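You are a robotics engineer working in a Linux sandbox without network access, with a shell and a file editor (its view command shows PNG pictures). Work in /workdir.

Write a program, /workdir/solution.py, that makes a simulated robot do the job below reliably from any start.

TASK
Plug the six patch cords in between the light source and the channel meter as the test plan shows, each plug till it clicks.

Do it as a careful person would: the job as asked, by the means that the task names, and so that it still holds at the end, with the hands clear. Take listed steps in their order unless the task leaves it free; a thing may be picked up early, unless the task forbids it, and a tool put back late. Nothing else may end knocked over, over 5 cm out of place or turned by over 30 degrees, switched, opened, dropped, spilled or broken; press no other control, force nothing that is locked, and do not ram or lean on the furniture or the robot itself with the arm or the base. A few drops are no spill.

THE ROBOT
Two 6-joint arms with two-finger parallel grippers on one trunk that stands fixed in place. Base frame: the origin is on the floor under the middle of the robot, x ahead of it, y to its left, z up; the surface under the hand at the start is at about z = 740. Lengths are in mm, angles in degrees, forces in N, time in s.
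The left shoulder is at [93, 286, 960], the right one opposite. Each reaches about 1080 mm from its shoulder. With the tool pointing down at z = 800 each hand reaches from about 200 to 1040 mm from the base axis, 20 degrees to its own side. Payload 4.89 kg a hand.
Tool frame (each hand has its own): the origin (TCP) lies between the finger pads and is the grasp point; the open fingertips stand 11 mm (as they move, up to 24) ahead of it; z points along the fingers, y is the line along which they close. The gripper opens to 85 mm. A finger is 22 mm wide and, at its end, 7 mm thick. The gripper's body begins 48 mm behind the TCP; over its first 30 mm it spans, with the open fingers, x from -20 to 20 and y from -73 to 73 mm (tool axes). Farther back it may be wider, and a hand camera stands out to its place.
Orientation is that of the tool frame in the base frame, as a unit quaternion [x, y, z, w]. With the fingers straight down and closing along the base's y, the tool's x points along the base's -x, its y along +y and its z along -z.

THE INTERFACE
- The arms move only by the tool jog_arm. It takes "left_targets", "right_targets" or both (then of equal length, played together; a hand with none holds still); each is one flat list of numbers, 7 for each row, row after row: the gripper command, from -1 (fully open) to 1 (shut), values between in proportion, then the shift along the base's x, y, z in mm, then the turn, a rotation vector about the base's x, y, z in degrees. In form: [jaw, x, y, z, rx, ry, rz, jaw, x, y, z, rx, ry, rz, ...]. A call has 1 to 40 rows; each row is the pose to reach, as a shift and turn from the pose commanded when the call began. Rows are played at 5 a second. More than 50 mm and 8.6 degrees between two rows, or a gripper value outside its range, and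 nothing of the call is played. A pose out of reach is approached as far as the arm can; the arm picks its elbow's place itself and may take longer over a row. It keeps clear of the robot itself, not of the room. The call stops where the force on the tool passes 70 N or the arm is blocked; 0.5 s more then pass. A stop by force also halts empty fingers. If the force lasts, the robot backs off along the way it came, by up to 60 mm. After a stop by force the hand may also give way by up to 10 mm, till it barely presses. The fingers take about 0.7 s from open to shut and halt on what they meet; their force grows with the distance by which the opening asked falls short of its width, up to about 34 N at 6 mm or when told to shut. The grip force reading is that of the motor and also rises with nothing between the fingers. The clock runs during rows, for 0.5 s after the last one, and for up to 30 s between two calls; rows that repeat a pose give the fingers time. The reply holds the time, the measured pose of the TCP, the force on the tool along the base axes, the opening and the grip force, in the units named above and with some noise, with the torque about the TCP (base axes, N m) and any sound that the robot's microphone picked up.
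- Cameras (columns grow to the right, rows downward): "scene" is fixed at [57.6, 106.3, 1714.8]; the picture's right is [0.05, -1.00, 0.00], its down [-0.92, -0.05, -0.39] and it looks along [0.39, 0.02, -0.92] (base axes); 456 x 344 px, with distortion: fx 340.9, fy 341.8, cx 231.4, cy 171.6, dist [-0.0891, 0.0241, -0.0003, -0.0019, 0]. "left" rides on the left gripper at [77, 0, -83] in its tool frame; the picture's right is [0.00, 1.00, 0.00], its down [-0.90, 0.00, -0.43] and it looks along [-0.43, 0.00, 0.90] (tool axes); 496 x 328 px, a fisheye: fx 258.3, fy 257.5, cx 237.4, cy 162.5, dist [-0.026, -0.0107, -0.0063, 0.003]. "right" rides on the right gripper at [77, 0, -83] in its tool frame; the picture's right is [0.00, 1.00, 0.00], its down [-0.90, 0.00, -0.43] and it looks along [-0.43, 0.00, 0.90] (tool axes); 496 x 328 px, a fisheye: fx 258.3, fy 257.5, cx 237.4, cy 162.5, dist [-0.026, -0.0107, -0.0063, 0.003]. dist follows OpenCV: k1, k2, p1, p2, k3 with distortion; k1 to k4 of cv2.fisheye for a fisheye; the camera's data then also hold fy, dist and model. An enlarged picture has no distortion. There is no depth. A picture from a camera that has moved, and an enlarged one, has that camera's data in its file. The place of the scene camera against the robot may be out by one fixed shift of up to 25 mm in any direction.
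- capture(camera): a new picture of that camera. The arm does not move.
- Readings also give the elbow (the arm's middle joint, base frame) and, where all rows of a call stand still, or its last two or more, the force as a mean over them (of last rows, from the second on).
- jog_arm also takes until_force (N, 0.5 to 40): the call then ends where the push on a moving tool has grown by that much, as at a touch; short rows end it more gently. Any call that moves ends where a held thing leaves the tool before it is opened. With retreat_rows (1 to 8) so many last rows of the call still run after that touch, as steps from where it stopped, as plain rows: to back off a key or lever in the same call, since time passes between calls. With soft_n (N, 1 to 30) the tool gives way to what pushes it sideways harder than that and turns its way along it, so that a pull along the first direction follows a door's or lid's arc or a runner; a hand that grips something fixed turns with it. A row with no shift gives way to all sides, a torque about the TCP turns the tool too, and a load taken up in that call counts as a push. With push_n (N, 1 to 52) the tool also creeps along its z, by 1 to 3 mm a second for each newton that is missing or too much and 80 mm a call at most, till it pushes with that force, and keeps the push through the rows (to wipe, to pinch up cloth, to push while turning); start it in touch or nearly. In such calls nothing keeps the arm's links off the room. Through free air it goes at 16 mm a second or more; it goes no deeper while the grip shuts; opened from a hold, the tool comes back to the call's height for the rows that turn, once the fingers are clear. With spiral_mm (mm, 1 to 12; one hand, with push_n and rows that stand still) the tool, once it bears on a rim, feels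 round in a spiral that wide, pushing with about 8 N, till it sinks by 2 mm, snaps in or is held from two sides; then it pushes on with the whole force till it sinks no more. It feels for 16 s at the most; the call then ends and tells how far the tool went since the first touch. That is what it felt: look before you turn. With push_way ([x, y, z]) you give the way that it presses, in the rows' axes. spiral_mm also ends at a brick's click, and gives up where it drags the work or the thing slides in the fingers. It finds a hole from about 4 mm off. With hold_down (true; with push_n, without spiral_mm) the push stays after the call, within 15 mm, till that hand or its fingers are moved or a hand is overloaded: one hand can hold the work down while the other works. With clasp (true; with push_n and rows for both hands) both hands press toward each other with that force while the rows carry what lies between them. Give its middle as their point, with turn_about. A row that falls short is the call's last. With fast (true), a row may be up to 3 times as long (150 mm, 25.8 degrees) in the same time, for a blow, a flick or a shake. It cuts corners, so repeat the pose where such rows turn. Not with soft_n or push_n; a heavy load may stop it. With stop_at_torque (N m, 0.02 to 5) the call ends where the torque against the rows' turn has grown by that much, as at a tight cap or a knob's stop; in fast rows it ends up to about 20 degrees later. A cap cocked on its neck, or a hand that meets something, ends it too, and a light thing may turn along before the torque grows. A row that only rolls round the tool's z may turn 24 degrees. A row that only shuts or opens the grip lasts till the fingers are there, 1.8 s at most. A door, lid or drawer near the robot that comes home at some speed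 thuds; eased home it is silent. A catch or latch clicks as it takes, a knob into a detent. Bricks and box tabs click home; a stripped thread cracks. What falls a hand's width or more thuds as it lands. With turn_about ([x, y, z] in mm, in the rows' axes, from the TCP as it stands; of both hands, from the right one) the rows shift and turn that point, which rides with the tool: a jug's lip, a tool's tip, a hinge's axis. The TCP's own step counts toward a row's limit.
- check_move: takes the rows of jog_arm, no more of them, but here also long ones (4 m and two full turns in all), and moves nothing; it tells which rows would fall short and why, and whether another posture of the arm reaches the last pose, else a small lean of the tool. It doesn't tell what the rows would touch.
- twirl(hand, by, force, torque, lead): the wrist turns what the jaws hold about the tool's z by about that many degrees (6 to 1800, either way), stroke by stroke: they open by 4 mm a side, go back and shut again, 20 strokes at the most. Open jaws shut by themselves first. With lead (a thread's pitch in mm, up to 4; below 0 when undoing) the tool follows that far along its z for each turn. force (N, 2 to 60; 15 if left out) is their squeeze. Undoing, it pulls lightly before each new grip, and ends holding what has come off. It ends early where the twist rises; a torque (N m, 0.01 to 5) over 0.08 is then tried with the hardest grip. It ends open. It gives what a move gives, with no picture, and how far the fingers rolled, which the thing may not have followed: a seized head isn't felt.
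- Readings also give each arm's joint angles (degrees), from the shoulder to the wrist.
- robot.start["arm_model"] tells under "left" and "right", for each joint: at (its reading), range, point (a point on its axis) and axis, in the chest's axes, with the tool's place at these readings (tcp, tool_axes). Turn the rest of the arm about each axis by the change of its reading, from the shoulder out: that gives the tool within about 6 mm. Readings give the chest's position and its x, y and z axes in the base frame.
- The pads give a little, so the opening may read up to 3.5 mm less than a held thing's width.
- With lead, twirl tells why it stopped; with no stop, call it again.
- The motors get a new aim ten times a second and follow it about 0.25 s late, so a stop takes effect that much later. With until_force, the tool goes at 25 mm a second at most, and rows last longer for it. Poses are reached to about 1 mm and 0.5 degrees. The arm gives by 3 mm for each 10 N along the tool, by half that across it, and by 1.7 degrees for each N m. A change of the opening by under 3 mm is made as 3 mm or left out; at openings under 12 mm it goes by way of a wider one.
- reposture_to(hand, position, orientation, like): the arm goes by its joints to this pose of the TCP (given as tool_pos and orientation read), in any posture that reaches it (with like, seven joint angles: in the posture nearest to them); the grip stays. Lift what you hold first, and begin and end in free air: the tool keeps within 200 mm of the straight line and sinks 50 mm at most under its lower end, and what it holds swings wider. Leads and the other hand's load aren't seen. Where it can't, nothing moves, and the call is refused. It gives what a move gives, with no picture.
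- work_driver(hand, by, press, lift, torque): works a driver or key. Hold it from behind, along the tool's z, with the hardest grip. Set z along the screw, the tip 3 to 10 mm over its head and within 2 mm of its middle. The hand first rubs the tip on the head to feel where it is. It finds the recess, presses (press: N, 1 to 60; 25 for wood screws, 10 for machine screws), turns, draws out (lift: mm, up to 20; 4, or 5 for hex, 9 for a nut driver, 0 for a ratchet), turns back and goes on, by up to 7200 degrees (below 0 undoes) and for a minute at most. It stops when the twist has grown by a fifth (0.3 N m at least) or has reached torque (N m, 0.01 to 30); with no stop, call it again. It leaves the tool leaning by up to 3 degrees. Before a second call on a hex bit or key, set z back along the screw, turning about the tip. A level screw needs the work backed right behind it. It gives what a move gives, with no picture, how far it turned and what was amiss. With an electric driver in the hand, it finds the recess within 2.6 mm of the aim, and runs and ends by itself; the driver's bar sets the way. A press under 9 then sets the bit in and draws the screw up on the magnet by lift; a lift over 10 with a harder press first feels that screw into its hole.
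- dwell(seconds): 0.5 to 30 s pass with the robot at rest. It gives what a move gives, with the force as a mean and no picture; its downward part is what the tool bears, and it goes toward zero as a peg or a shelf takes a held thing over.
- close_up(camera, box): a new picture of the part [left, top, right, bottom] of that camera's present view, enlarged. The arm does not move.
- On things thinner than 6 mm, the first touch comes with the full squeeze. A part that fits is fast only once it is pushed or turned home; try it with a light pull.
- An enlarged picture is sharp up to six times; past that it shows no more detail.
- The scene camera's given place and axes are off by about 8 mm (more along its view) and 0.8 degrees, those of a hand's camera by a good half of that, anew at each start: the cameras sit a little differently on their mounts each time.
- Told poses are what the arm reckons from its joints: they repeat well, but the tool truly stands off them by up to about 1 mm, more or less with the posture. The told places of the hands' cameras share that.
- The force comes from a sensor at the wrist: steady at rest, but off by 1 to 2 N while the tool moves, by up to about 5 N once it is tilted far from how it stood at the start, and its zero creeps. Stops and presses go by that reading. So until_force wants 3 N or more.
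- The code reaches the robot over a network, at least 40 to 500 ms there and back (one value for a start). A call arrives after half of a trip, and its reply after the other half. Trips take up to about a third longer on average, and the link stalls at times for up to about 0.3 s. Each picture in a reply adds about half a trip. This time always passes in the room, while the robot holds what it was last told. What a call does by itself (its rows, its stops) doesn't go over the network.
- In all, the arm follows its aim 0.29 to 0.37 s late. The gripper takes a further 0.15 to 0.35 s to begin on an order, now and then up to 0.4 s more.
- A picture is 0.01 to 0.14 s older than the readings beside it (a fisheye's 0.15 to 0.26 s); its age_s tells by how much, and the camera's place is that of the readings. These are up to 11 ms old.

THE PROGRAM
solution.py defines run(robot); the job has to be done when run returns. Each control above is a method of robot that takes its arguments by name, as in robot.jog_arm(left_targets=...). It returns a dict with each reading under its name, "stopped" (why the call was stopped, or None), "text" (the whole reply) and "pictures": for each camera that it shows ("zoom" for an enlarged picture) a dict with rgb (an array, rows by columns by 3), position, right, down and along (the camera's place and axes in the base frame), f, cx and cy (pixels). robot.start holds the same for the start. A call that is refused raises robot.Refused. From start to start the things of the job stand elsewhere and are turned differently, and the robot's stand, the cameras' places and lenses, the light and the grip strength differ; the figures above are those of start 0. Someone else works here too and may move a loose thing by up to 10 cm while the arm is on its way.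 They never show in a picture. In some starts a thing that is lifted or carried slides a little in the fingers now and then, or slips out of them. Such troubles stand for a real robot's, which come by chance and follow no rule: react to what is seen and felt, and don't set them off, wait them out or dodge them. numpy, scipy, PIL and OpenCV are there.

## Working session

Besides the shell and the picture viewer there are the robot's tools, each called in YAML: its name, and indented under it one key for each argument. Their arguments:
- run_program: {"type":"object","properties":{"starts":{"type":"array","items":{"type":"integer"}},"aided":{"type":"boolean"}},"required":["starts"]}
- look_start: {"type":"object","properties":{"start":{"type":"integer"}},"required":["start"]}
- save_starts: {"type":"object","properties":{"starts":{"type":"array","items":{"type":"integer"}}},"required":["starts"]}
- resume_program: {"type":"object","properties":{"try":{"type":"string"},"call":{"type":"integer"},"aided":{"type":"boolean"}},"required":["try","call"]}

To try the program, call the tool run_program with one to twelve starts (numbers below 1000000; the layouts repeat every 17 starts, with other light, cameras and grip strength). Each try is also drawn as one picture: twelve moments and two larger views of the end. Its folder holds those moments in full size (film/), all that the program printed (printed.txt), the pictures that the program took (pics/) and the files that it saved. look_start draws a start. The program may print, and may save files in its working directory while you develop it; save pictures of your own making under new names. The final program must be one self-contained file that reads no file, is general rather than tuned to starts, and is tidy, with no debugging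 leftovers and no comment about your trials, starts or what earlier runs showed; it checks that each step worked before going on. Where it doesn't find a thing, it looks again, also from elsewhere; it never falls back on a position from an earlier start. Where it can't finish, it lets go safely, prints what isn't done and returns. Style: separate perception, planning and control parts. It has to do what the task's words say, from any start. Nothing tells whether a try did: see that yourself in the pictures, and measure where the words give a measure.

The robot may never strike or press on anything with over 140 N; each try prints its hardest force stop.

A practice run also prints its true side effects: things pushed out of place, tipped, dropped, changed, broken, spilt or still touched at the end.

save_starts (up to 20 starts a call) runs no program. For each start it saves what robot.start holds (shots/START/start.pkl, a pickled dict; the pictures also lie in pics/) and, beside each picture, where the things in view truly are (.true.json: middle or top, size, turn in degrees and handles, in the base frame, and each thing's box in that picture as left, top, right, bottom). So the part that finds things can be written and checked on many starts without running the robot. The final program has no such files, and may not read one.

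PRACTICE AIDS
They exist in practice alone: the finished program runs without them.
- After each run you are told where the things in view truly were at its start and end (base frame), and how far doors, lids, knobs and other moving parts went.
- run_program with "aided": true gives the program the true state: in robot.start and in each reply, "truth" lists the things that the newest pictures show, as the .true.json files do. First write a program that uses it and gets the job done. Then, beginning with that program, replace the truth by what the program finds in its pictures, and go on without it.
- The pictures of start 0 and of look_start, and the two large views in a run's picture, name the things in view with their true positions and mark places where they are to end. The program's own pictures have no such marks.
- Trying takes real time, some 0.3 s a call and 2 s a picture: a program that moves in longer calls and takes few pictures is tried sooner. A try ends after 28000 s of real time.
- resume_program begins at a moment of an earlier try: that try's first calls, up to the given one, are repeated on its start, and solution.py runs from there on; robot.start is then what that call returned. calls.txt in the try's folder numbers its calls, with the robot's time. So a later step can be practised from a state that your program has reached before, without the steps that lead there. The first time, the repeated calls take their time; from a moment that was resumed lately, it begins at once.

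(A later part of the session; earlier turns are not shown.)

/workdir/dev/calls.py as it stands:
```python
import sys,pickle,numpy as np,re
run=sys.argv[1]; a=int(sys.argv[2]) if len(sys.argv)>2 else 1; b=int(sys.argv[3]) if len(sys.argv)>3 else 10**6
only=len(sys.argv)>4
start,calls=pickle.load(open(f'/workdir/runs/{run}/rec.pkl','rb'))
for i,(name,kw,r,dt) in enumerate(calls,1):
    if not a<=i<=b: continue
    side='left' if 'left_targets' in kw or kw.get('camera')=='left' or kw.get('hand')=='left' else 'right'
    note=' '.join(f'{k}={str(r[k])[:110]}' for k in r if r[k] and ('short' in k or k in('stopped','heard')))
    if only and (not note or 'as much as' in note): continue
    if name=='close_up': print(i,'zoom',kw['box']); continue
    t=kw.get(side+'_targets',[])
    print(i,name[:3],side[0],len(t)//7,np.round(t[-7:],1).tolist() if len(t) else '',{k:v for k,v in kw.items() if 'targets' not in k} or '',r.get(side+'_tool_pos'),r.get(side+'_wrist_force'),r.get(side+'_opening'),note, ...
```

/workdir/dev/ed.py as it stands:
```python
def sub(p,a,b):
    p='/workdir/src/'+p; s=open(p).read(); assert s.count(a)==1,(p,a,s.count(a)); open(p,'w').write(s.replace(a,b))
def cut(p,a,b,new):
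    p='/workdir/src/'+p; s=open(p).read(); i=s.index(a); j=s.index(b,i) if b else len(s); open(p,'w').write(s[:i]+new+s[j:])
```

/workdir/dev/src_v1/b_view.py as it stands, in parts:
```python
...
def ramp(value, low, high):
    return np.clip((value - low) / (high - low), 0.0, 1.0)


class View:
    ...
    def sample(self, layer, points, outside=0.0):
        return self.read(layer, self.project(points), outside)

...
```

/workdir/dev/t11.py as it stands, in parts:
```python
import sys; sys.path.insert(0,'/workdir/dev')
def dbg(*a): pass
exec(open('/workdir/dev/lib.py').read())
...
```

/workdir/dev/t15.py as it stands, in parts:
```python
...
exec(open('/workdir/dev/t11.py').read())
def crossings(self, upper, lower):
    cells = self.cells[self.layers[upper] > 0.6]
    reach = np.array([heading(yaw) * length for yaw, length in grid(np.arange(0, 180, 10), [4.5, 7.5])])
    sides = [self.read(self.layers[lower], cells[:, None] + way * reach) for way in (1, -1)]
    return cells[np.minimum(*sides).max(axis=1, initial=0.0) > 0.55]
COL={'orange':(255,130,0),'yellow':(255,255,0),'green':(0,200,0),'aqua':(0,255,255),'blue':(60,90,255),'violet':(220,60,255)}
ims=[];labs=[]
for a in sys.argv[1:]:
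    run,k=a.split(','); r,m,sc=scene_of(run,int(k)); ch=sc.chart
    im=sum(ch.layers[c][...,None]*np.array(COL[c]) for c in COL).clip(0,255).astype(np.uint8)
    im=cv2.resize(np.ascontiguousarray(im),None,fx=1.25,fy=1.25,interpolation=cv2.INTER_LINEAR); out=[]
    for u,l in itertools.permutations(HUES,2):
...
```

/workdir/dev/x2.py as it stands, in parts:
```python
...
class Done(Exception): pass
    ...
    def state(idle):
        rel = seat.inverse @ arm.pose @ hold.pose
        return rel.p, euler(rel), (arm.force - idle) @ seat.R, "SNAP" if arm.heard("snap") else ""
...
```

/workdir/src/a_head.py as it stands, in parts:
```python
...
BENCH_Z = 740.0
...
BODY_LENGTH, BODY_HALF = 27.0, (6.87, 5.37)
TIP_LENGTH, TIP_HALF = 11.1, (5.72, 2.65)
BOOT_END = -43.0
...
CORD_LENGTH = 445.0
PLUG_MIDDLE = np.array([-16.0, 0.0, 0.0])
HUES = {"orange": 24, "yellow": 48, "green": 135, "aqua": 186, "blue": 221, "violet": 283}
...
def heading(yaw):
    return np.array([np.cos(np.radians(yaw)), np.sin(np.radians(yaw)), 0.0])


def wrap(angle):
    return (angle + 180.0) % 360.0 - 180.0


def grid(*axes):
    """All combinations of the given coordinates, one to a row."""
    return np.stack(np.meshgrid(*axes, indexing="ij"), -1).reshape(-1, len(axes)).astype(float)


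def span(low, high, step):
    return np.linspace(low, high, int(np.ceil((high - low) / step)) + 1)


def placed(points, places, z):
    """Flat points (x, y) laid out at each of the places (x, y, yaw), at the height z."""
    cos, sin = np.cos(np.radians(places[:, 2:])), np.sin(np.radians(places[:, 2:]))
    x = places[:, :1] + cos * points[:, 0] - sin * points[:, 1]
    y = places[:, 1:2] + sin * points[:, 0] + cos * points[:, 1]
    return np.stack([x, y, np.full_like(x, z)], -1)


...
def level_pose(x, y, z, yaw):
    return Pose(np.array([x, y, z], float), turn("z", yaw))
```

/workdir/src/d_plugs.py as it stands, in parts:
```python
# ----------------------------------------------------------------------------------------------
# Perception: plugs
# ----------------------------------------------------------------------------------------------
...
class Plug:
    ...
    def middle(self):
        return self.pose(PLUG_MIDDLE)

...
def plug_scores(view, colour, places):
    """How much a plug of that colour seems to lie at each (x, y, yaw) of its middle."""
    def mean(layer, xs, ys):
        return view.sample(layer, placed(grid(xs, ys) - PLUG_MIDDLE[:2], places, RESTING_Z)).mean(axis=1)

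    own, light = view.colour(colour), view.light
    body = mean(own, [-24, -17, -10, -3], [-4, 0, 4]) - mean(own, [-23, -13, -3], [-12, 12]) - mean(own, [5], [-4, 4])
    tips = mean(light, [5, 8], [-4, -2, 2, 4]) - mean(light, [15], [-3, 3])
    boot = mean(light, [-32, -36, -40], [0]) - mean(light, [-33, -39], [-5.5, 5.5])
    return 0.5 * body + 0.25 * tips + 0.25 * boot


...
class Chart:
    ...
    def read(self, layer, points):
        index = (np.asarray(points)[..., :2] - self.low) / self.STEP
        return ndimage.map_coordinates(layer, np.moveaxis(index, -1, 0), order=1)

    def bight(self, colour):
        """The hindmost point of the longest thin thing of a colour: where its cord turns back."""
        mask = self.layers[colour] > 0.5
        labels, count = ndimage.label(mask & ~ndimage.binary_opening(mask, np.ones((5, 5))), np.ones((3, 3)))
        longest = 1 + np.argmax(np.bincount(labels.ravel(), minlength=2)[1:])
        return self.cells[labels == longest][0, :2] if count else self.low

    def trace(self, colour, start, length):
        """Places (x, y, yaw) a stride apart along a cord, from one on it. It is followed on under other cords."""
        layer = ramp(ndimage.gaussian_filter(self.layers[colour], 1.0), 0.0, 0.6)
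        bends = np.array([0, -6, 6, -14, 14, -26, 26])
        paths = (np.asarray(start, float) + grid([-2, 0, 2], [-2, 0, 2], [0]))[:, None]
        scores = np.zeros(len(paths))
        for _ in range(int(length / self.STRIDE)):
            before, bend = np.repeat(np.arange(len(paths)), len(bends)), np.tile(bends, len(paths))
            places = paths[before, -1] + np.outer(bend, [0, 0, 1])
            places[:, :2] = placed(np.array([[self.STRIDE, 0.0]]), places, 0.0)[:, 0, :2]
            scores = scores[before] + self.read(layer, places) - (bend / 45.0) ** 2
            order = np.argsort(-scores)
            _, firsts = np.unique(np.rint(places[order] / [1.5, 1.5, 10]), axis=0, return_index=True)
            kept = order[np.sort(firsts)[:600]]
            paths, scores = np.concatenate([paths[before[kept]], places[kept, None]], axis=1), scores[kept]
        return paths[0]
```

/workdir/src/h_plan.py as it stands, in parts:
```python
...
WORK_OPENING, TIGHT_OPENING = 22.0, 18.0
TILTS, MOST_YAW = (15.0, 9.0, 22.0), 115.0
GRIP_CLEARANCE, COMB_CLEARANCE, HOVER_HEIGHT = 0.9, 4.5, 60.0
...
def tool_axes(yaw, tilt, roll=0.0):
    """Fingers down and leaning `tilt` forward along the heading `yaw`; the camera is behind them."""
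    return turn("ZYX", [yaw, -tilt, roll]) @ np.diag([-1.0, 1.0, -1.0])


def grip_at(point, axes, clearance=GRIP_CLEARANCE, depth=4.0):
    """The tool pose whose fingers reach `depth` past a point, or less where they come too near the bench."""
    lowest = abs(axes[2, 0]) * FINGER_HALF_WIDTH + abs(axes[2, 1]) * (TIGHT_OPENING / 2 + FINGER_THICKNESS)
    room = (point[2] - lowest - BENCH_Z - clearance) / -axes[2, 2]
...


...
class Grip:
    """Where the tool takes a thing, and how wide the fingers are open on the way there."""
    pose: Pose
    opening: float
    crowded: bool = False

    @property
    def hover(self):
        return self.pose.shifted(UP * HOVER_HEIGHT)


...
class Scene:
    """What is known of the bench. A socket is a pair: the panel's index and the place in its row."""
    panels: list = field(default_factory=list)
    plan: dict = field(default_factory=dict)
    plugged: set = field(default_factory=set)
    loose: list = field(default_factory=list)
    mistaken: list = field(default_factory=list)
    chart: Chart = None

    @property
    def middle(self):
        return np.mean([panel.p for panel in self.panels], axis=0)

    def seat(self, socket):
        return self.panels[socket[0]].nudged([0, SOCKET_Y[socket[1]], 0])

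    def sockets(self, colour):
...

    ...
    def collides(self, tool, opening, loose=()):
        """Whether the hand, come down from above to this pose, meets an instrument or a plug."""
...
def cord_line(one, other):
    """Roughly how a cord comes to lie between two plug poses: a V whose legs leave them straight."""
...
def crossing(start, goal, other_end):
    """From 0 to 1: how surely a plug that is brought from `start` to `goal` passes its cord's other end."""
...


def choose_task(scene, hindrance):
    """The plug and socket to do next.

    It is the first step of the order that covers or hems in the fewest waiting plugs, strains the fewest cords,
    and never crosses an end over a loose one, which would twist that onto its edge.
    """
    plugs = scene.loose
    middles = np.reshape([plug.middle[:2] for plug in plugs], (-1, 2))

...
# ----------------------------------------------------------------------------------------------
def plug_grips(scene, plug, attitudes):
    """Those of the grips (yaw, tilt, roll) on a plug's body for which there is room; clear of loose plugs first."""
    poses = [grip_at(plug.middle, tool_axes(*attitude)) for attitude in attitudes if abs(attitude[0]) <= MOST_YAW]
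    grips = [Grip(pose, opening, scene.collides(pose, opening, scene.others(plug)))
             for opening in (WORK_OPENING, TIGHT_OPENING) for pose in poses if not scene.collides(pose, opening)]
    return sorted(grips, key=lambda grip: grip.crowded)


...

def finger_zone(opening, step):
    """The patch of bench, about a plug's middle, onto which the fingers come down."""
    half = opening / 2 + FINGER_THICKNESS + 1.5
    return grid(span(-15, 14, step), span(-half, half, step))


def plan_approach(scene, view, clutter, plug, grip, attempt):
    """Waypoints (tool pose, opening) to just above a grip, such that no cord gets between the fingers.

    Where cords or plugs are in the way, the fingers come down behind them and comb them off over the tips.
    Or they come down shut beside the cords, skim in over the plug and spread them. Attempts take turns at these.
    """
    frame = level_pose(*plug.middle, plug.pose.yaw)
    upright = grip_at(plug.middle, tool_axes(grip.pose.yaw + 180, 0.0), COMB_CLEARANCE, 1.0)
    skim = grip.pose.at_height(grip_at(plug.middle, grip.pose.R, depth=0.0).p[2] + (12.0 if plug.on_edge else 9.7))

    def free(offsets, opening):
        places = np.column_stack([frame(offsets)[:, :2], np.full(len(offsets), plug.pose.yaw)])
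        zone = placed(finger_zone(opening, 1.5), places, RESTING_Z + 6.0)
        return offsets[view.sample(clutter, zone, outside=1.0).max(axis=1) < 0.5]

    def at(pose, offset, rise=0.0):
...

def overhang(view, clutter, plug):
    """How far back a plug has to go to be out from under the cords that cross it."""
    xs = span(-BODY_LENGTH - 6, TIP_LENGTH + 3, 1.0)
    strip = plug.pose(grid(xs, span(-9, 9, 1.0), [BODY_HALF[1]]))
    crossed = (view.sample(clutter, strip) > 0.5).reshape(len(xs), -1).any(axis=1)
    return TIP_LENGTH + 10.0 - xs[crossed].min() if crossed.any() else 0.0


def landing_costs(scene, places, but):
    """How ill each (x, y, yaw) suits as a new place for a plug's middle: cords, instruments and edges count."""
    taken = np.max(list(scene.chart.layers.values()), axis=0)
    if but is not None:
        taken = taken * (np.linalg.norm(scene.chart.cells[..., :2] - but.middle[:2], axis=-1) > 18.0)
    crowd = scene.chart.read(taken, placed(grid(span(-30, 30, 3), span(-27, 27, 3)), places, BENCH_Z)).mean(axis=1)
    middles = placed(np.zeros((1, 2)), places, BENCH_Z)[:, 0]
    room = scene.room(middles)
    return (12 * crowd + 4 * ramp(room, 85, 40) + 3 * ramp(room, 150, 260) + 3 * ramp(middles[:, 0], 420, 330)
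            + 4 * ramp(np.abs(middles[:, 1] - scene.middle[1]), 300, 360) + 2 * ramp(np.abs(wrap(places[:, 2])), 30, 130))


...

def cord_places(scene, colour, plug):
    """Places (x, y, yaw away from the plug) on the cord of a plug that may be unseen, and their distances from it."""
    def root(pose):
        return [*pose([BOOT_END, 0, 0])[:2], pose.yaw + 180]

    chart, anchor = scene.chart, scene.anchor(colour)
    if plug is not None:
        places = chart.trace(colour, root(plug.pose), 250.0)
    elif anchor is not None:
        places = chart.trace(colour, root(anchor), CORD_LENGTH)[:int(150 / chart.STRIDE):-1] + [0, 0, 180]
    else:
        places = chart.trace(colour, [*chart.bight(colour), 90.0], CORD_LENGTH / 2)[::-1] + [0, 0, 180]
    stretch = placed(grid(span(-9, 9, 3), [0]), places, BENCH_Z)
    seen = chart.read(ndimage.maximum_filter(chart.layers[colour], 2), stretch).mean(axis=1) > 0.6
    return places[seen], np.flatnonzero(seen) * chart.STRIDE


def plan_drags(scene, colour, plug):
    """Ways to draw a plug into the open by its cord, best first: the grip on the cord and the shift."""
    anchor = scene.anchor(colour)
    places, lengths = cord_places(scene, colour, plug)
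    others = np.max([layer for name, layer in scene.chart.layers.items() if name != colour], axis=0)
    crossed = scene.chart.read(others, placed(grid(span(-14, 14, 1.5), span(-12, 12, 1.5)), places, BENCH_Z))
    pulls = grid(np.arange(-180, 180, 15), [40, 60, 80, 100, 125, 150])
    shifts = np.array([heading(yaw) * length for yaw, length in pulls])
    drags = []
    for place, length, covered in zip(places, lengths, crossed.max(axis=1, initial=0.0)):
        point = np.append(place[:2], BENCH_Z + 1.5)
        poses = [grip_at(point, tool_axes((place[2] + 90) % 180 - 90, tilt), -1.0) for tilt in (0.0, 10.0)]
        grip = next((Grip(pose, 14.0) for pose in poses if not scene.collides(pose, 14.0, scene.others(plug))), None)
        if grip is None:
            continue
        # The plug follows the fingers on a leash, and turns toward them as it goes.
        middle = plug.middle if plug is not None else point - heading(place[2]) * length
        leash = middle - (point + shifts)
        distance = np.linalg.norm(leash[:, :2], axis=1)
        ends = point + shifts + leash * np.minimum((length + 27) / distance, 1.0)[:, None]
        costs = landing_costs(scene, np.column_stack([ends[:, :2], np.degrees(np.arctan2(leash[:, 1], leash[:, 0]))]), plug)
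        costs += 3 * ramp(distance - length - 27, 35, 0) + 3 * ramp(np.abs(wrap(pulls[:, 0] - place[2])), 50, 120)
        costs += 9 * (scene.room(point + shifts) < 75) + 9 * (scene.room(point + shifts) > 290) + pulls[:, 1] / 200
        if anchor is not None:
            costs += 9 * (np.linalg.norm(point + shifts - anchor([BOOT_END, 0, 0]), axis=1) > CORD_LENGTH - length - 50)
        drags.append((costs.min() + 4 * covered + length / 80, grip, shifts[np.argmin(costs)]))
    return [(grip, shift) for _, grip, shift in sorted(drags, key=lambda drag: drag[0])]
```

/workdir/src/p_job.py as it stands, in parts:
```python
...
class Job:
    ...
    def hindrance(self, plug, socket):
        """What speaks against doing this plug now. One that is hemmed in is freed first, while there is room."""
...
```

View /workdir/v/a.png

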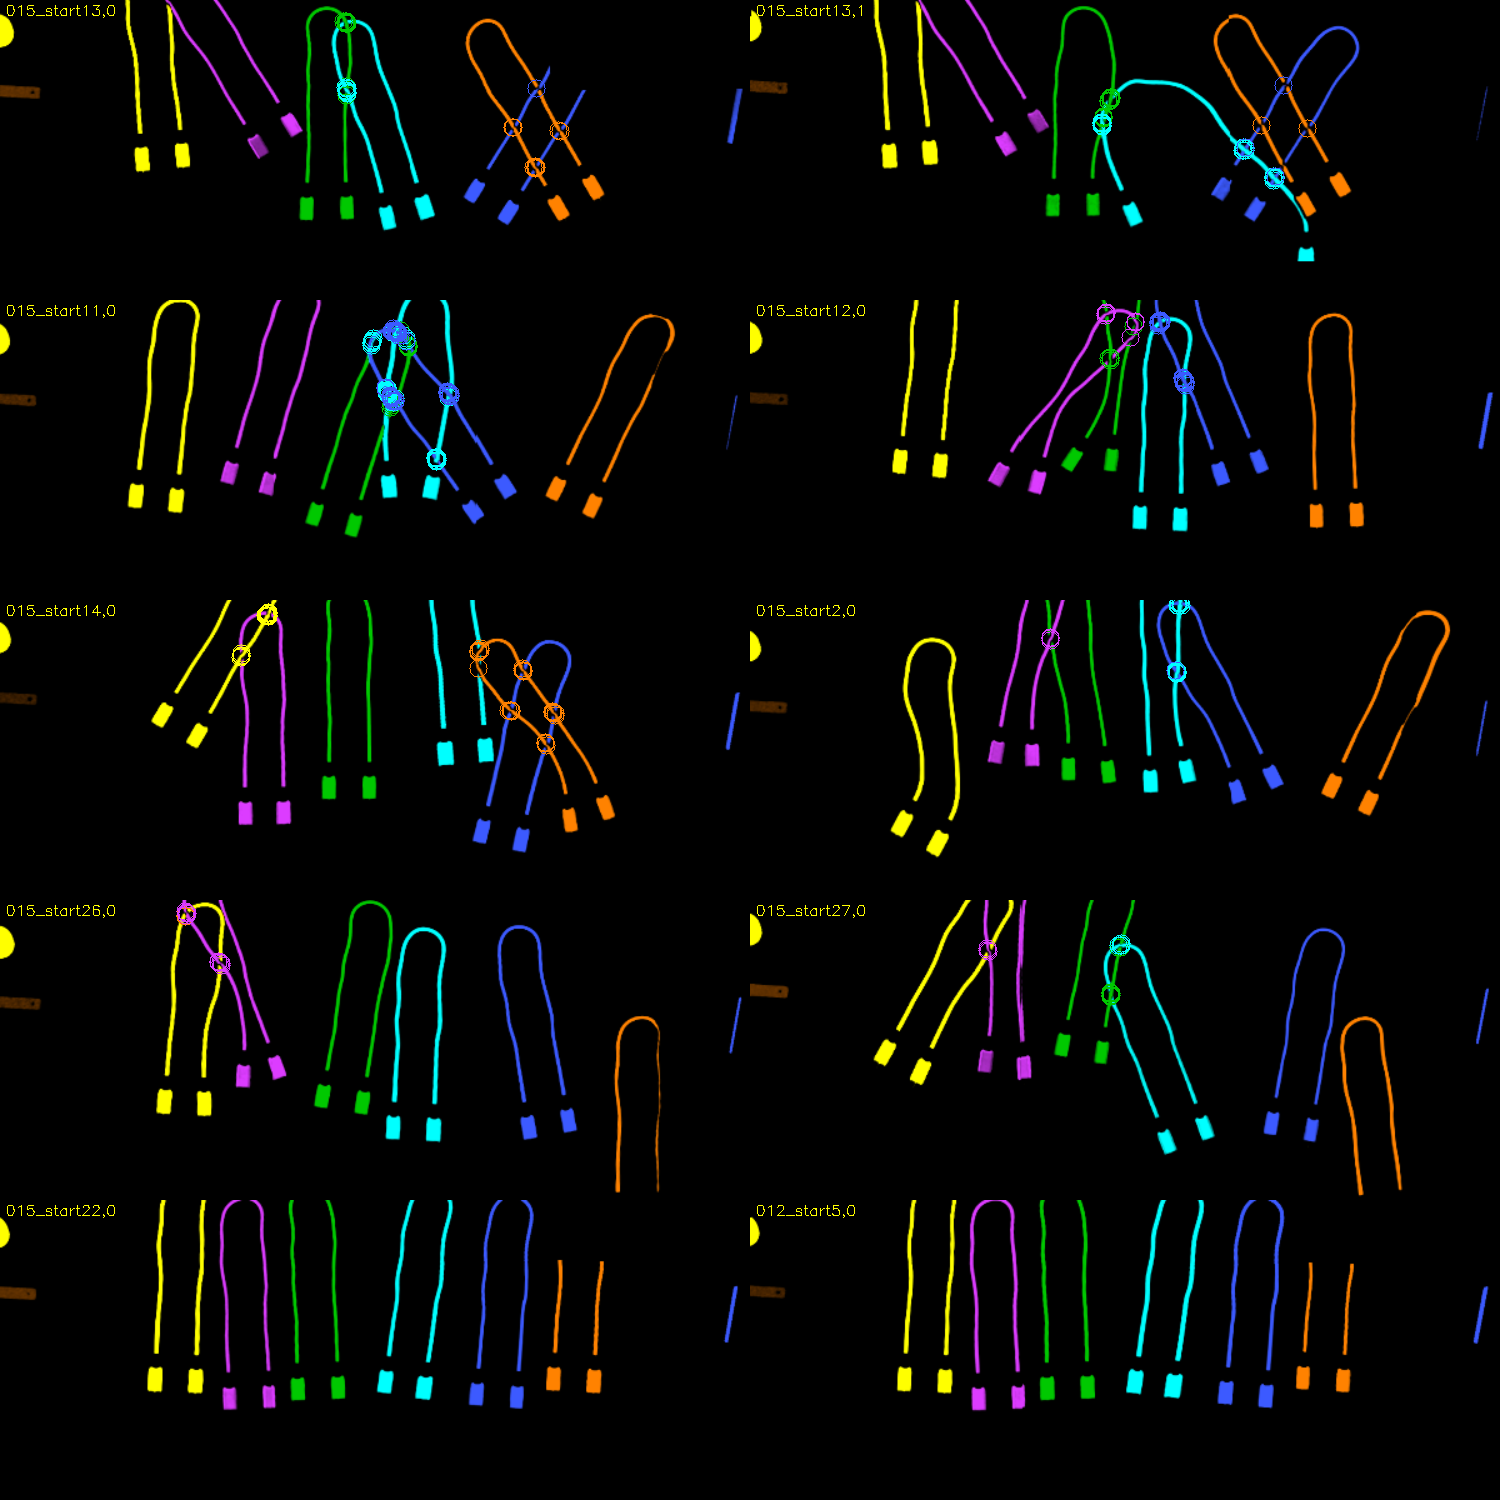

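```bash
cd /workdir && cp -r src dev/src_015 && cat > dev/e1.py <<'E'
exec(open('/workdir/dev/ed.py').read())
# ---- perception
sub('d_plugs.py','''    return 0.5 * body + 0.25 * tips + 0.25 * boot
''','''    wrong_way = np.maximum(mean(own, [16, 19, 22], [-2, 0, 2]) - mean(own, [-48, -51, -54], [-2, 0, 2]), 0.0)
    return 0.5 * body + 0.25 * tips + 0.25 * boot - 0.3 * wrong_way
''')
sub('d_plugs.py','''    def trace(self, colour, start, length):''','''    def crossings(self, upper, lower):
        """The points at which a cord of one colour lies on a cord of another."""
        cells = self.cells[self.layers[upper] > 0.6]
        reach = np.array([heading(yaw) * length for yaw, length in grid(np.arange(0, 180, 10), [4.5, 7.5])])
        sides = [self.read(self.layers[lower], cells[:, None] + way * reach) for way in (1, -1)]
        return cells[np.minimum(*sides).max(axis=1, initial=0.0) > 0.55]

    def trace_from(self, colour, plug_pose, length):
        return self.trace(colour, [*plug_pose([BOOT_END, 0, 0])[:2], plug_pose.yaw + 180], length)

    def trace(self, colour, start, length):''')
# ---- planning
cut('h_plan.py','def choose_task(scene, hindrance):','''# ----------------------------------------------------------------------------------------------
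# Planning: grips''','''def entanglement(chart, plugs):
    """For each two loose plugs, from 0 to 1: how surely lifting the first drags the second, whose cord lies on top."""
    legs = [chart.trace_from(plug.colour, plug.pose, 210.0)[:, :2] for plug in plugs]
    crossings = cache(chart.crossings)

    def nearness(leg, points):
        apart = np.linalg.norm(leg - points[:, None, :2], axis=-1)
        return (apart.min(axis=1) < 7.0) * ramp(apart.argmin(axis=1) * chart.STRIDE, 240.0, 110.0)

    drags = np.zeros((len(plugs), len(plugs)))
    for (i, lower), (j, upper) in itertools.permutations(enumerate(plugs), 2):
        if lower.colour != upper.colour:
            points = crossings(upper.colour, lower.colour)
            drags[i, j] = np.sort(nearness(legs[i], points) * nearness(legs[j], points))[-2:].sum() / 2
    return drags


def choose_task(scene, hindrance):
    """The plug and socket to do next: the first step of the cheapest order.

    It costs to take a plug that is covered or hemmed in by then, to pull its cord from under a loose one, to strain
    the cord, and to cross it over its own loose end, which would twist that onto its edge.
    """
    plugs, drags = scene.loose, entanglement(scene.chart, scene.loose).tolist()
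    spots = np.reshape([plug.pose([PLUG_MIDDLE, [BOOT_END - 15, 0, 0]])[:, :2] for plug in plugs], (-1, 2, 2))

    @cache
    def covering(socket, end):
        """How much each plug is covered by the cord from a socket to another, or to the loose plug of that index."""
        line = (cord_line(scene.seat(socket), scene.seat(end)) if end in scene.plan
                else cord_line(scene.seat(socket), plugs[end].pose)[:60])
        cover = ramp(np.linalg.norm(line[:, None, None] - spots, axis=-1).min(axis=0), 36.0, 16.0) @ [0.7, 0.3]
        return cover * [plug.colour != scene.plan[socket] for plug in plugs]

    @cache
    def hemming(socket):
        taken = replace(scene, plugged=scene.plugged | {socket}, loose=[])
        return np.array([np.linalg.norm(plug.middle - scene.seat(socket).p) < 130.0 and not insertion_grips(taken, plug, [0])
                         and bool(insertion_grips(scene, plug, [0])) for plug in plugs])

    @cache
    def own_cost(index, socket, partner):
        start, goal = plugs[index].middle, scene.seat(socket).p
        if partner is None:
            other = next(other for other in scene.sockets(scene.plan[socket]) if other != socket)
            return 0.3 * crossing(start, goal, scene.seat(other).p)
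        strain = ramp(np.linalg.norm(goal - plugs[partner].middle), 260.0, 400.0)
        return 1.5 * strain + 2.5 * crossing(start, goal, plugs[partner].pose.p) + 3.0 * hemming(socket)[partner]

    def options(left, waiting):
        """The steps (plug's index, socket, whole cost, own cost) that are open in a state."""
        cover, hemmed, begun = np.zeros(len(plugs)), np.zeros(len(plugs), bool), 0
        ends = {colour: [i for i in left if plugs[i].colour == colour] for colour in HUES}
        for colour, pair in pairs.items():
            taken = [socket for socket in pair if socket not in waiting]
            begun += len(taken) == 1
            if taken and len(taken + ends[colour]) > 1:
                cover += covering(*(taken + ends[colour])[:2])
            for socket in taken:
                hemmed |= hemming(socket)
        burden = (cover + 0.5 * cover ** 2 + 3.0 * hemmed + 0.1 * begun).tolist()
        for index in left:
            partner = next((j for j in ends[plugs[index].colour] if j != index), None)
            for socket in waiting.intersection(pairs[plugs[index].colour]):
                own = own_cost(index, socket, partner)
                yield index, socket, own + burden[index] + 1.5 * sum(drags[index][j] for j in left), own

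    @cache
    def least_cost(left, waiting):
        steps = list(options(left, waiting))
        steps = [option for option in steps if option[3] < 2.5] or steps
        return min((cost + least_cost(left - {i}, waiting - {socket}) for i, socket, cost, _ in steps), default=0.0)

    pairs = {colour: scene.sockets(colour) for colour in HUES}
    left, waiting = frozenset(range(len(plugs))), frozenset(scene.plan) - scene.plugged
    tasks = [(cost + least_cost(left - {i}, waiting - {socket}) + hindrance(plugs[i], socket), plugs[i], socket)
             for i, socket, cost, _ in options(left, waiting)]
    dbg("costs", " ".join(f"{p.colour[:2]}{p.middle[1]:.0f}>{s[0]}{s[1]}:{c:.2f}" for c, p, s in sorted(tasks, key=lambda t: t[0])[:6]), "drags", " ".join(f"{plugs[i].colour[:2]}{plugs[i].middle[1]:.0f}<{plugs[j].colour[:2]}{plugs[j].middle[1]:.0f}:{drags[i][j]:.1f}" for i in left for j in left if drags[i][j] > 0.1))  #DBG
    return min(tasks, key=lambda task: task[0])[1:] if tasks else (None, None)


''')
cut('h_plan.py','def plug_grips(scene, plug, attitudes):','def finger_zone(','''def plug_grips(scene, plug, attitudes, skew=0.0):
    """Those of the grips (yaw, tilt, roll) on a plug's body for which there is room; clear of loose plugs first."""
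    poses = [grip_at(plug.middle, tool_axes(yaw + skew, tilt, roll)) for yaw, tilt, roll in attitudes
             if abs(yaw + skew) <= MOST_YAW]
    grips = [Grip(pose, opening, scene.collides(pose, opening, scene.others(plug)), skew)
             for opening in np.array([WORK_OPENING, TIGHT_OPENING]) + 0.42 * abs(skew)
             for pose in poses if not scene.collides(pose, opening)]
    return sorted(grips, key=lambda grip: grip.crowded)


def insertion_grips(scene, plug, skews=(0, 17, -17)):
    """The grips that an insertion needs: on the narrow sides, with the camera on the cord's side.

    Where there is no room for a square one, the fingers come askew and turn the plug as they shut.
    """
    if plug.on_edge:
        return []
    pitch = np.clip(plug.pose.pitch, -20, 10)
    roll = np.clip(plug.roll - np.clip(plug.roll, -20, 20), -15, 15)
    attitudes = [(plug.pose.yaw, tilt + pitch, roll) for tilt in TILTS]
    return next(filter(None, (plug_grips(scene, plug, attitudes, skew) for skew in skews)), [])


def shifting_grips(scene, plug):
    """Grips from either end, good enough to lay a plug down elsewhere."""
    yaws = [wrap(plug.pose.yaw + back) for back in (0, 180)]
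    return plug_grips(scene, plug, [(yaw, tilt, 0) for yaw in yaws for tilt in (5, 15, 30, -15)])


''')
sub('h_plan.py','''    crowded: bool = False
''','''    crowded: bool = False
    skew: float = 0.0
''')
sub('h_plan.py','''    frame = level_pose(*plug.middle, plug.pose.yaw)
''','''    frame = level_pose(*plug.middle, plug.pose.yaw + grip.skew)
''')
sub('h_plan.py','np.full(len(offsets), plug.pose.yaw)])','np.full(len(offsets), frame.yaw)])')
cut('h_plan.py','def overhang(','def landing_costs(','''def is_crossed(view, clutter, plug):
    """Whether a cord lies across a plug's body or tips."""
    top = plug.pose(grid(span(-BODY_LENGTH, TIP_LENGTH + 3, 1.0), span(-9, 9, 1.0), [BODY_HALF[1]]))
    return bool(np.any(view.sample(clutter, top) > 0.5))


''')
cut('h_plan.py','def cord_places(','        # The plug follows','''def cord_places(scene, colour, plug):
    """Places (x, y, yaw away from the plug) to pinch the cord of a plug that may be unseen, and their distances from it."""
    chart, anchor = scene.chart, scene.anchor(colour)
    if plug is not None:
        places = chart.trace_from(colour, plug.pose, 250.0)
    elif anchor is not None:
        places = chart.trace_from(colour, anchor, CORD_LENGTH)[:int(150 / chart.STRIDE):-1] + [0, 0, 180]
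    else:
        places = chart.trace(colour, [*chart.bight(colour), 90.0], CORD_LENGTH / 2)[::-1] + [0, 0, 180]
    stretch = placed(grid(span(-9, 9, 3), [0]), places, BENCH_Z)
    seen = chart.read(ndimage.maximum_filter(chart.layers[colour], 2), stretch).mean(axis=1) > 0.6
    if plug is not None:
        places[0], seen[0] = [*plug.pose([BOOT_END + 2, 0, 0])[:2], plug.pose.yaw + 180], True
    return places[seen], np.flatnonzero(seen) * chart.STRIDE


def cord_grip(scene, place, plug):
    """A grip on a cord that lies at a place (x, y, yaw), as square to it as there is room for; or None."""
    point, yaw = np.append(place[:2], BENCH_Z + 1.5), (place[2] + 90) % 180 - 90
    for skew, tilt in itertools.product((0, 20, -20, 40, -40), (0, 12, 25)):
        grip = Grip(grip_at(point, tool_axes(yaw + skew, tilt), -1.0), 16.0 + 0.42 * abs(skew), skew=skew)
        if not scene.collides(grip.pose, grip.opening, scene.others(plug)):
            return grip
    return None


def plan_drags(scene, colour, plug):
    """Ways to draw a plug into the open by its cord, best first: the grip on the cord and the shift."""
    anchor = scene.anchor(colour)
    others = np.max([layer for name, layer in scene.chart.layers.items() if name != colour], axis=0)
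    pulls = grid(np.arange(-180, 180, 15), [40, 60, 80, 100, 125, 150])
    shifts = np.array([heading(yaw) * length for yaw, length in pulls])
    drags = []
    for place, length in zip(*cord_places(scene, colour, plug)):
        point, grip = np.append(place[:2], BENCH_Z + 1.5), cord_grip(scene, place, plug)
        if grip is None:
            continue
        zone = placed(finger_zone(grip.opening, 1.5), place[None] + [0, 0, grip.skew], BENCH_Z)
        awkward = 3 * scene.chart.read(others, zone).max() + abs(grip.skew) / 60 + length / 50
        awkward += sum(2 * ramp(np.linalg.norm(grip.pose.p - tried), 30, 10) for tried in scene.pinched)
''')
sub('h_plan.py','costs.min() + 4 * covered + length / 80','costs.min() + awkward')
sub('h_plan.py','''    mistaken: list = field(default_factory=list)
''','''    mistaken: list = field(default_factory=list)
    pinched: list = field(default_factory=list)
''')
sub('h_plan.py','TILTS, MOST_YAW = (15.0, 9.0, 22.0), 115.0','TILTS, MOST_YAW = (15.0, 9.0, 22.0, 27.0), 115.0')
E
python3 dev/e1.py && cat dev/ed.py && sed -i 's/^def dbg(\*a): pass/def dbg(*a):\n    if a[0]=="costs" and os.environ.get("V"): print(*a)/' dev/t11.py && sed -i '1s/^/import os\n/' dev/t11.py && V= python3 dev/t11.py $(ls runs | grep ^015) | grep ^015
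```

```text
def sub(p,a,b):
    p='/workdir/src/'+p; s=open(p).read(); assert s.count(a)==1,(p,a,s.count(a)); open(p,'w').write(s.replace(a,b))
def cut(p,a,b,new):
    p='/workdir/src/'+p; s=open(p).read(); i=s.index(a); j=s.index(b,i) if b else len(s); open(p,'w').write(s[:i]+new+s[j:])
015_start11 aq67>A gr-72>2 bl116>F gr-26>E aq16>3 vi-175>6 vi-130>D bl155>5 or217>C or261>4 ye-239>1 ye-287>B 17.7s
015_start12 or229>C vi-151>6 gr-62>2 aq65>A gr-16>E vi-105>D bl113>F or276>4 bl159>5 aq17>3 ye-222>1 ye-270>B 20.0s
015_start13 or218>C gr-83>2 aq58>A gr-34>E bl120>F or259>4 aq14>3 vi-144>6 vi-102>D bl161>5 ye-232>1 ye-280>B 19.8s
015_start14 gr-8>E gr-56>2 or233>C ye-213>1 vi-158>6 or275>4 bl128>F bl176>5 vi-110>D aq132>A aq84>3 ye-254>B 19.9s
015_start2 aq72>A aq28>3 bl132>F gr-21>E vi-112>D gr-68>2 ye-226>1 vi-156>6 bl176>5 ye-266>B or249>C or292>4 21.6s
015_start22 gr-93>2 aq59>A gr-45>E bl122>F aq12>3 ye-217>1 vi-176>6 vi-128>D bl170>5 ye-264>B or214>C or261>4 22.0s
015_start26 or291>C! gr-63>2 aq69>A gr-15>E aq21>3 vi-159>6 vi-119>D or338>4 ye-206>1 bl185>F bl233>5 ye-253>B 21.3s
015_start27 or286>C! or335>4! gr-74>2 aq94>A gr-28>E aq49>3 vi-167>6 vi-122>D bl176>F bl224>5 ye-245>1 ye-287>B 21.3s
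```

```bash
cd /workdir && V=1 python3 dev/t11.py 015_start13 015_start11 015_start27| grep -v "^\[" | cut -c1-420 | awk 'NR<=5 || (NR>=14 && NR<=17) || (NR>=27 && NR<=32)'
```

```text
costs or323>02:7.24 gr22>11:7.24 vi-39>15:7.84 gr71>04:8.00 or323>13:8.28 aq163>00:8.54 drags or363<bl225:0.5 gr71<aq118:0.9 aq118<gr71:0.9 bl265<or323:1.0 bl265<or363:1.0 bl225<or323:1.0
costs gr22>11:7.24 aq163>00:7.24 vi-39>15:7.84 or363>13:7.97 gr71>04:8.09 bl225>05:8.94 drags or363<bl225:0.5 gr71<aq118:0.9 aq118<gr71:0.9 bl265<or363:1.0
costs aq163>00:7.14 or363>13:7.72 gr71>04:8.10 aq118>12:8.79 bl225>05:8.84 vi-39>15:9.06 drags or363<bl225:0.5 gr71<aq118:0.9 aq118<gr71:0.9 bl265<or363:1.0
costs gr71>04:6.94 bl225>05:7.14 or363>13:7.57 vi-39>15:8.86 bl225>14:9.09 aq118>12:9.12 drags or363<bl225:0.5 gr71<aq118:0.9 aq118<gr71:0.9 bl265<or363:1.0
costs bl225>05:5.32 vi-39>15:5.72 or363>13:5.83 bl225>14:6.16 aq118>12:6.60 ye-128>10:7.44 drags or363<bl225:0.5 bl265<or363:1.0
costs aq-24>00:9.16 gr-163>11:9.16 vi-266>15:9.56 bl24>05:10.39 or126>02:10.53 aq-75>12:10.78 drags gr-117<bl24:0.7 aq-24<bl63:1.0 aq-75<gr-117:0.9 aq-75<bl24:0.8 aq-75<bl63:0.2 bl24<aq-24:1.0 bl24<aq-75:0.8 bl63<gr-117:0.2 bl63<aq-24:0.5 bl63<aq-75:0.2
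costs gr-163>11:7.66 bl24>05:7.66 vi-266>15:8.06 bl24>14:8.34 ye-330>10:9.93 vi-221>03:10.08 drags gr-117<bl24:0.7 aq-75<gr-117:0.9 aq-75<bl24:0.8 aq-75<bl63:0.2 bl24<aq-75:0.8 bl63<gr-117:0.2 bl63<aq-75:0.2
costs bl24>05:7.56 vi-266>15:7.96 bl24>14:8.24 ye-330>10:8.48 aq-75>12:9.18 or126>02:10.17 drags gr-117<bl24:0.7 aq-75<gr-117:0.9 aq-75<bl24:0.8 aq-75<bl63:0.2 bl24<aq-75:0.8 bl63<gr-117:0.2 bl63<aq-75:0.2
costs gr-117>04:6.22 vi-266>15:6.62 ye-330>10:7.14 bl63>14:7.29 vi-221>03:7.74 aq-75>12:8.01 drags aq-75<gr-117:0.9 aq-75<bl63:0.2 bl63<gr-117:0.2 bl63<aq-75:0.2
costs or291>02:-2.49 or291>13:-1.07 or341>02:0.01 or341>13:1.96 gr-69>11:4.07 aq99>00:4.07 drags ye-239<vi-162:0.8 aq54<gr-23:0.6
costs or341>13:-0.13 gr-69>11:5.51 aq99>00:5.51 vi-162>15:5.91 aq54>12:6.43 gr-23>04:6.62 drags ye-239<vi-162:0.8 aq54<gr-23:0.6
costs gr-69>11:7.47 aq99>00:7.47 vi-162>15:7.87 aq54>12:8.60 gr-23>04:8.66 gr-23>11:9.37 drags ye-239<vi-162:0.8 aq54<gr-23:0.6
costs aq99>00:6.71 vi-162>15:7.75 gr-23>04:7.91 aq54>12:8.04 bl181>14:8.62 aq99>12:9.21 drags ye-239<vi-162:0.8 aq54<gr-23:0.6
costs gr-23>04:6.50 vi-162>15:7.54 aq54>12:7.87 bl181>14:8.71 vi-116>03:9.28 ye-239>10:9.38 drags ye-239<vi-162:0.8 aq54<gr-23:0.6
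costs aq54>12:4.97 vi-162>15:5.17 vi-116>03:5.82 ye-239>10:6.74 bl181>14:6.98 vi-116>15:7.67 drags ye-239<vi-162:0.8
```

```bash
cd /workdir && grep -h -A0 "pinched\| drag " runs/015_start{13,26,27}/log.txt | cut -c1-200
```

```text
 101 drag left [527.12 193.14 764.35] [120.00 10.00 180.00] [-96.59 25.88 0.00]
 105 pinched 2.40 [-0.12 -0.54 2.95] [0.11 -0.32 0.61]
--
 117 drag left [466.60 231.88 762.80] [176.00 0.00 180.00] [-106.07 -106.07 0.00]
 121 pinched 0.00 [1.00 -0.48 3.90] [0.17 -0.27 -0.30]
--
 133 drag left [432.98 231.97 762.80] [-144.00 0.00 -180.00] [-96.59 -25.88 0.00]
 137 pinched 1.10 [0.62 -0.17 1.40] [-0.10 -0.25 0.30]
--
 498 drag right [461.25 -107.49 762.80] [176.00 0.00 180.00] [-42.43 -42.43 0.00]
 502 pinched 0.00 [-0.35 -0.41 4.80] [-1.79 0.41 2.09]
--
 546 drag left [511.58 145.31 762.80] [168.00 0.00 -180.00] [-88.39 88.39 0.00]
 550 pinched 4.00 [0.12 0.09 7.30] [-0.67 0.89 2.10]
--
  40 drag left [520.17 295.68 764.35] [180.00 10.00 180.00] [-144.89 -38.82 0.00]
  44 pinched 0.70 [0.13 0.02 1.15] [0.05 -0.38 0.89]
--
  40 drag left [542.67 282.85 764.35] [-178.00 10.00 -180.00] [-150.00 -0.00 0.00]
  44 pinched 1.70 [0.43 -0.05 1.45] [0.19 -0.16 0.17]
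--
 321 drag left [494.12 224.30 764.35] [-136.00 10.00 180.00] [-150.00 -0.00 0.00]
 325 pinched 1.30 [0.08 -0.30 1.75] [-0.09 -0.04 0.22]
```

```bash
cd /workdir && python3 dev/calls.py 015_start13 101 111 | cut -c1-250; python3 dev/calls.py 015_start13 118 125 | cut -c1-250;  python3 dev/calls.py 015_start13 134 141 | cut -c1-250
```

```text
101 che l 3 [-1.0, -78.9, 368.4, -403.2, -7.9, -14.0, -59.7]  None None None  1s
102 jog l 13 [0.7, 17.7, 342.5, -343.2, -7.9, -14.0, -59.7]  [527.2, 192.9, 824.6] [0.0, -0.1, -0.2] 13.6  2s
103 jog l 7 [0.7, -0.1, 0.2, -50.3, 0.4, -0.0, 0.3] {'until_force': 7.0} [527.8, 193.1, 775.1] [0.1, -0.3, 1.2] 13.6  6s
104 jog l 7 [0.7, 0.0, 0.0, -10.0, 0.0, -0.0, -0.0] {'until_force': 4.0} [528.2, 192.8, 766.8] [0.7, -0.9, 1.3] 13.6 stopped=stopped in row 7 (left hand): the force on the tool changed by as much as was asked; the commanded pose now li 8s
105 jog l 4 [1.0, 0.0, 0.0, 0.6, 0.0, 0.0, 0.0]  [527.0, 192.6, 767.3] [0.0, -0.3, 0.5] 2.4  8s
106 jog l 15 [1.0, -96.6, 25.9, 12.0, 0.0, 0.0, 0.0] {'until_force': 5.0} [516.6, 196.5, 780.5] [1.2, 0.0, 0.0] 2.4 stopped=stopped in row 5 (left hand): the force on the tool changed by as much as was asked; the commanded pose now li 8s
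107 jog l 2 [1.0, 0.0, 0.0, -10.1, 0.0, 0.0, 0.0] {'until_force': 4.0} [517.2, 195.6, 775.8] [2.9, 0.2, 0.7] 2.9 stopped=stopped in row 2 (left hand): the force on the tool changed by as much as was asked; the commanded pose now li 5s
108 jog l 3 [0.5, 0.0, 0.0, 0.0, 0.0, 0.0, 0.0]  [515.8, 195.3, 774.9] [0.0, -0.1, -0.5] 22.0  5s
109 jog l 4 [0.5, -1.7, 3.0, 25.0, 0.0, 0.0, 0.0] {'until_force': 10.0} [514.3, 198.9, 800.3] [0.2, -0.4, -0.6] 22.0  2s
110 jog l 2 [0.5, 0.0, 0.0, 45.0, 0.0, 0.0, 0.0]  [514.1, 198.7, 845.2] [0.6, -0.6, -0.1] 22.0  1s
111 jog l 10 [-1.0, -5.4, 151.1, 322.4, 8.1, 14.0, 59.6]  [508.5, 349.3, 1167.4] [-0.1, -0.9, 0.3] 85.1  2s
118 jog l 14 [0.7, -42.6, 381.4, -345.4, -0.3, -5.6, -4.5]  [466.1, 232.1, 823.2] [-0.4, -1.0, 0.4] 13.6  2s
119 jog l 7 [0.7, 0.5, -0.2, -50.4, 0.2, -0.0, 0.2] {'until_force': 7.0} [467.3, 231.5, 772.4] [0.4, -0.1, 0.5] 13.6  6s
120 jog l 7 [0.7, 0.0, 0.0, -10.0, -0.0, -0.0, 0.0] {'until_force': 4.0} [467.5, 231.4, 766.8] [0.6, -0.3, 1.0] 14.1 stopped=stopped in row 7 (left hand): the force on the tool changed by as much as was asked; the commanded pose now li 6s
121 jog l 4 [1.0, 0.0, 0.0, 0.6, 0.0, 0.0, 0.0]  [467.6, 231.4, 766.7] [0.2, 0.1, -0.2] 0.0  6s
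122 jog l 21 [1.0, -106.1, -106.1, 12.0, 0.0, 0.0, 0.0] {'until_force': 5.0} [361.2, 125.6, 779.0] [0.2, 0.0, -0.9] 0.0  14s
123 jog l 2 [1.0, 0.0, 0.0, -11.6, 0.0, 0.0, 0.0] {'until_force': 4.0} [361.1, 125.5, 768.0] [-0.5, -0.7, 0.3] 0.0  1s
124 jog l 3 [0.5, 0.0, 0.0, 0.0, 0.0, 0.0, 0.0]  [361.1, 125.5, 767.9] [-0.4, -0.8, 0.5] 22.0  1s
125 jog l 4 [0.5, 0.0, 0.0, 25.0, 0.0, 0.0, 0.0] {'until_force': 10.0} [360.8, 125.6, 792.8] [-0.5, -0.2, -0.1] 22.0  1s
134 jog l 14 [0.7, -76.5, 382.1, -345.1, 1.5, -5.1, 36.2]  [433.0, 232.5, 823.0] [-0.1, -0.7, 0.5] 13.6  3s
135 jog l 7 [0.7, -0.0, -0.5, -50.2, 0.3, -0.0, -0.0] {'until_force': 7.0} [433.2, 231.8, 773.0] [0.4, -0.4, 0.5] 13.6  5s
136 jog l 7 [0.7, 0.0, 0.0, -10.0, -0.0, -0.0, 0.0] {'until_force': 4.0} [433.6, 231.8, 764.2] [-0.3, 0.1, 0.6] 13.6 stopped=stopped in row 7 (left hand): the force on the tool changed by as much as was asked; the commanded pose now li 3s
137 jog l 4 [1.0, 0.0, 0.0, 0.6, 0.0, 0.0, 0.0]  [433.6, 231.8, 764.2] [-0.1, -0.3, 0.2] 1.1  4s
138 jog l 15 [1.0, -96.6, -25.9, 12.0, 0.0, 0.0, 0.0] {'until_force': 5.0} [422.3, 230.1, 777.9] [2.8, 2.2, 0.5] 1.1 stopped=stopped in row 5 (left hand): the force on the tool changed by as much as was asked; the commanded pose now li 6s
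139 jog l 2 [1.0, 0.0, 0.0, -9.0, 0.0, 0.0, 0.0] {'until_force': 4.0} [423.6, 229.7, 768.6] [4.6, 3.0, 1.4] 1.1  3s
140 jog l 3 [0.5, 0.0, 0.0, 0.0, 0.0, 0.0, 0.0]  [424.5, 230.5, 769.1] [-0.3, -0.3, 0.0] 22.4  6s
141 jog l 4 [0.5, 0.0, 0.0, 25.0, 0.0, 0.0, 0.0] {'until_force': 10.0} [421.9, 228.7, 793.0] [0.0, -0.5, -0.6] 22.4  3s
```

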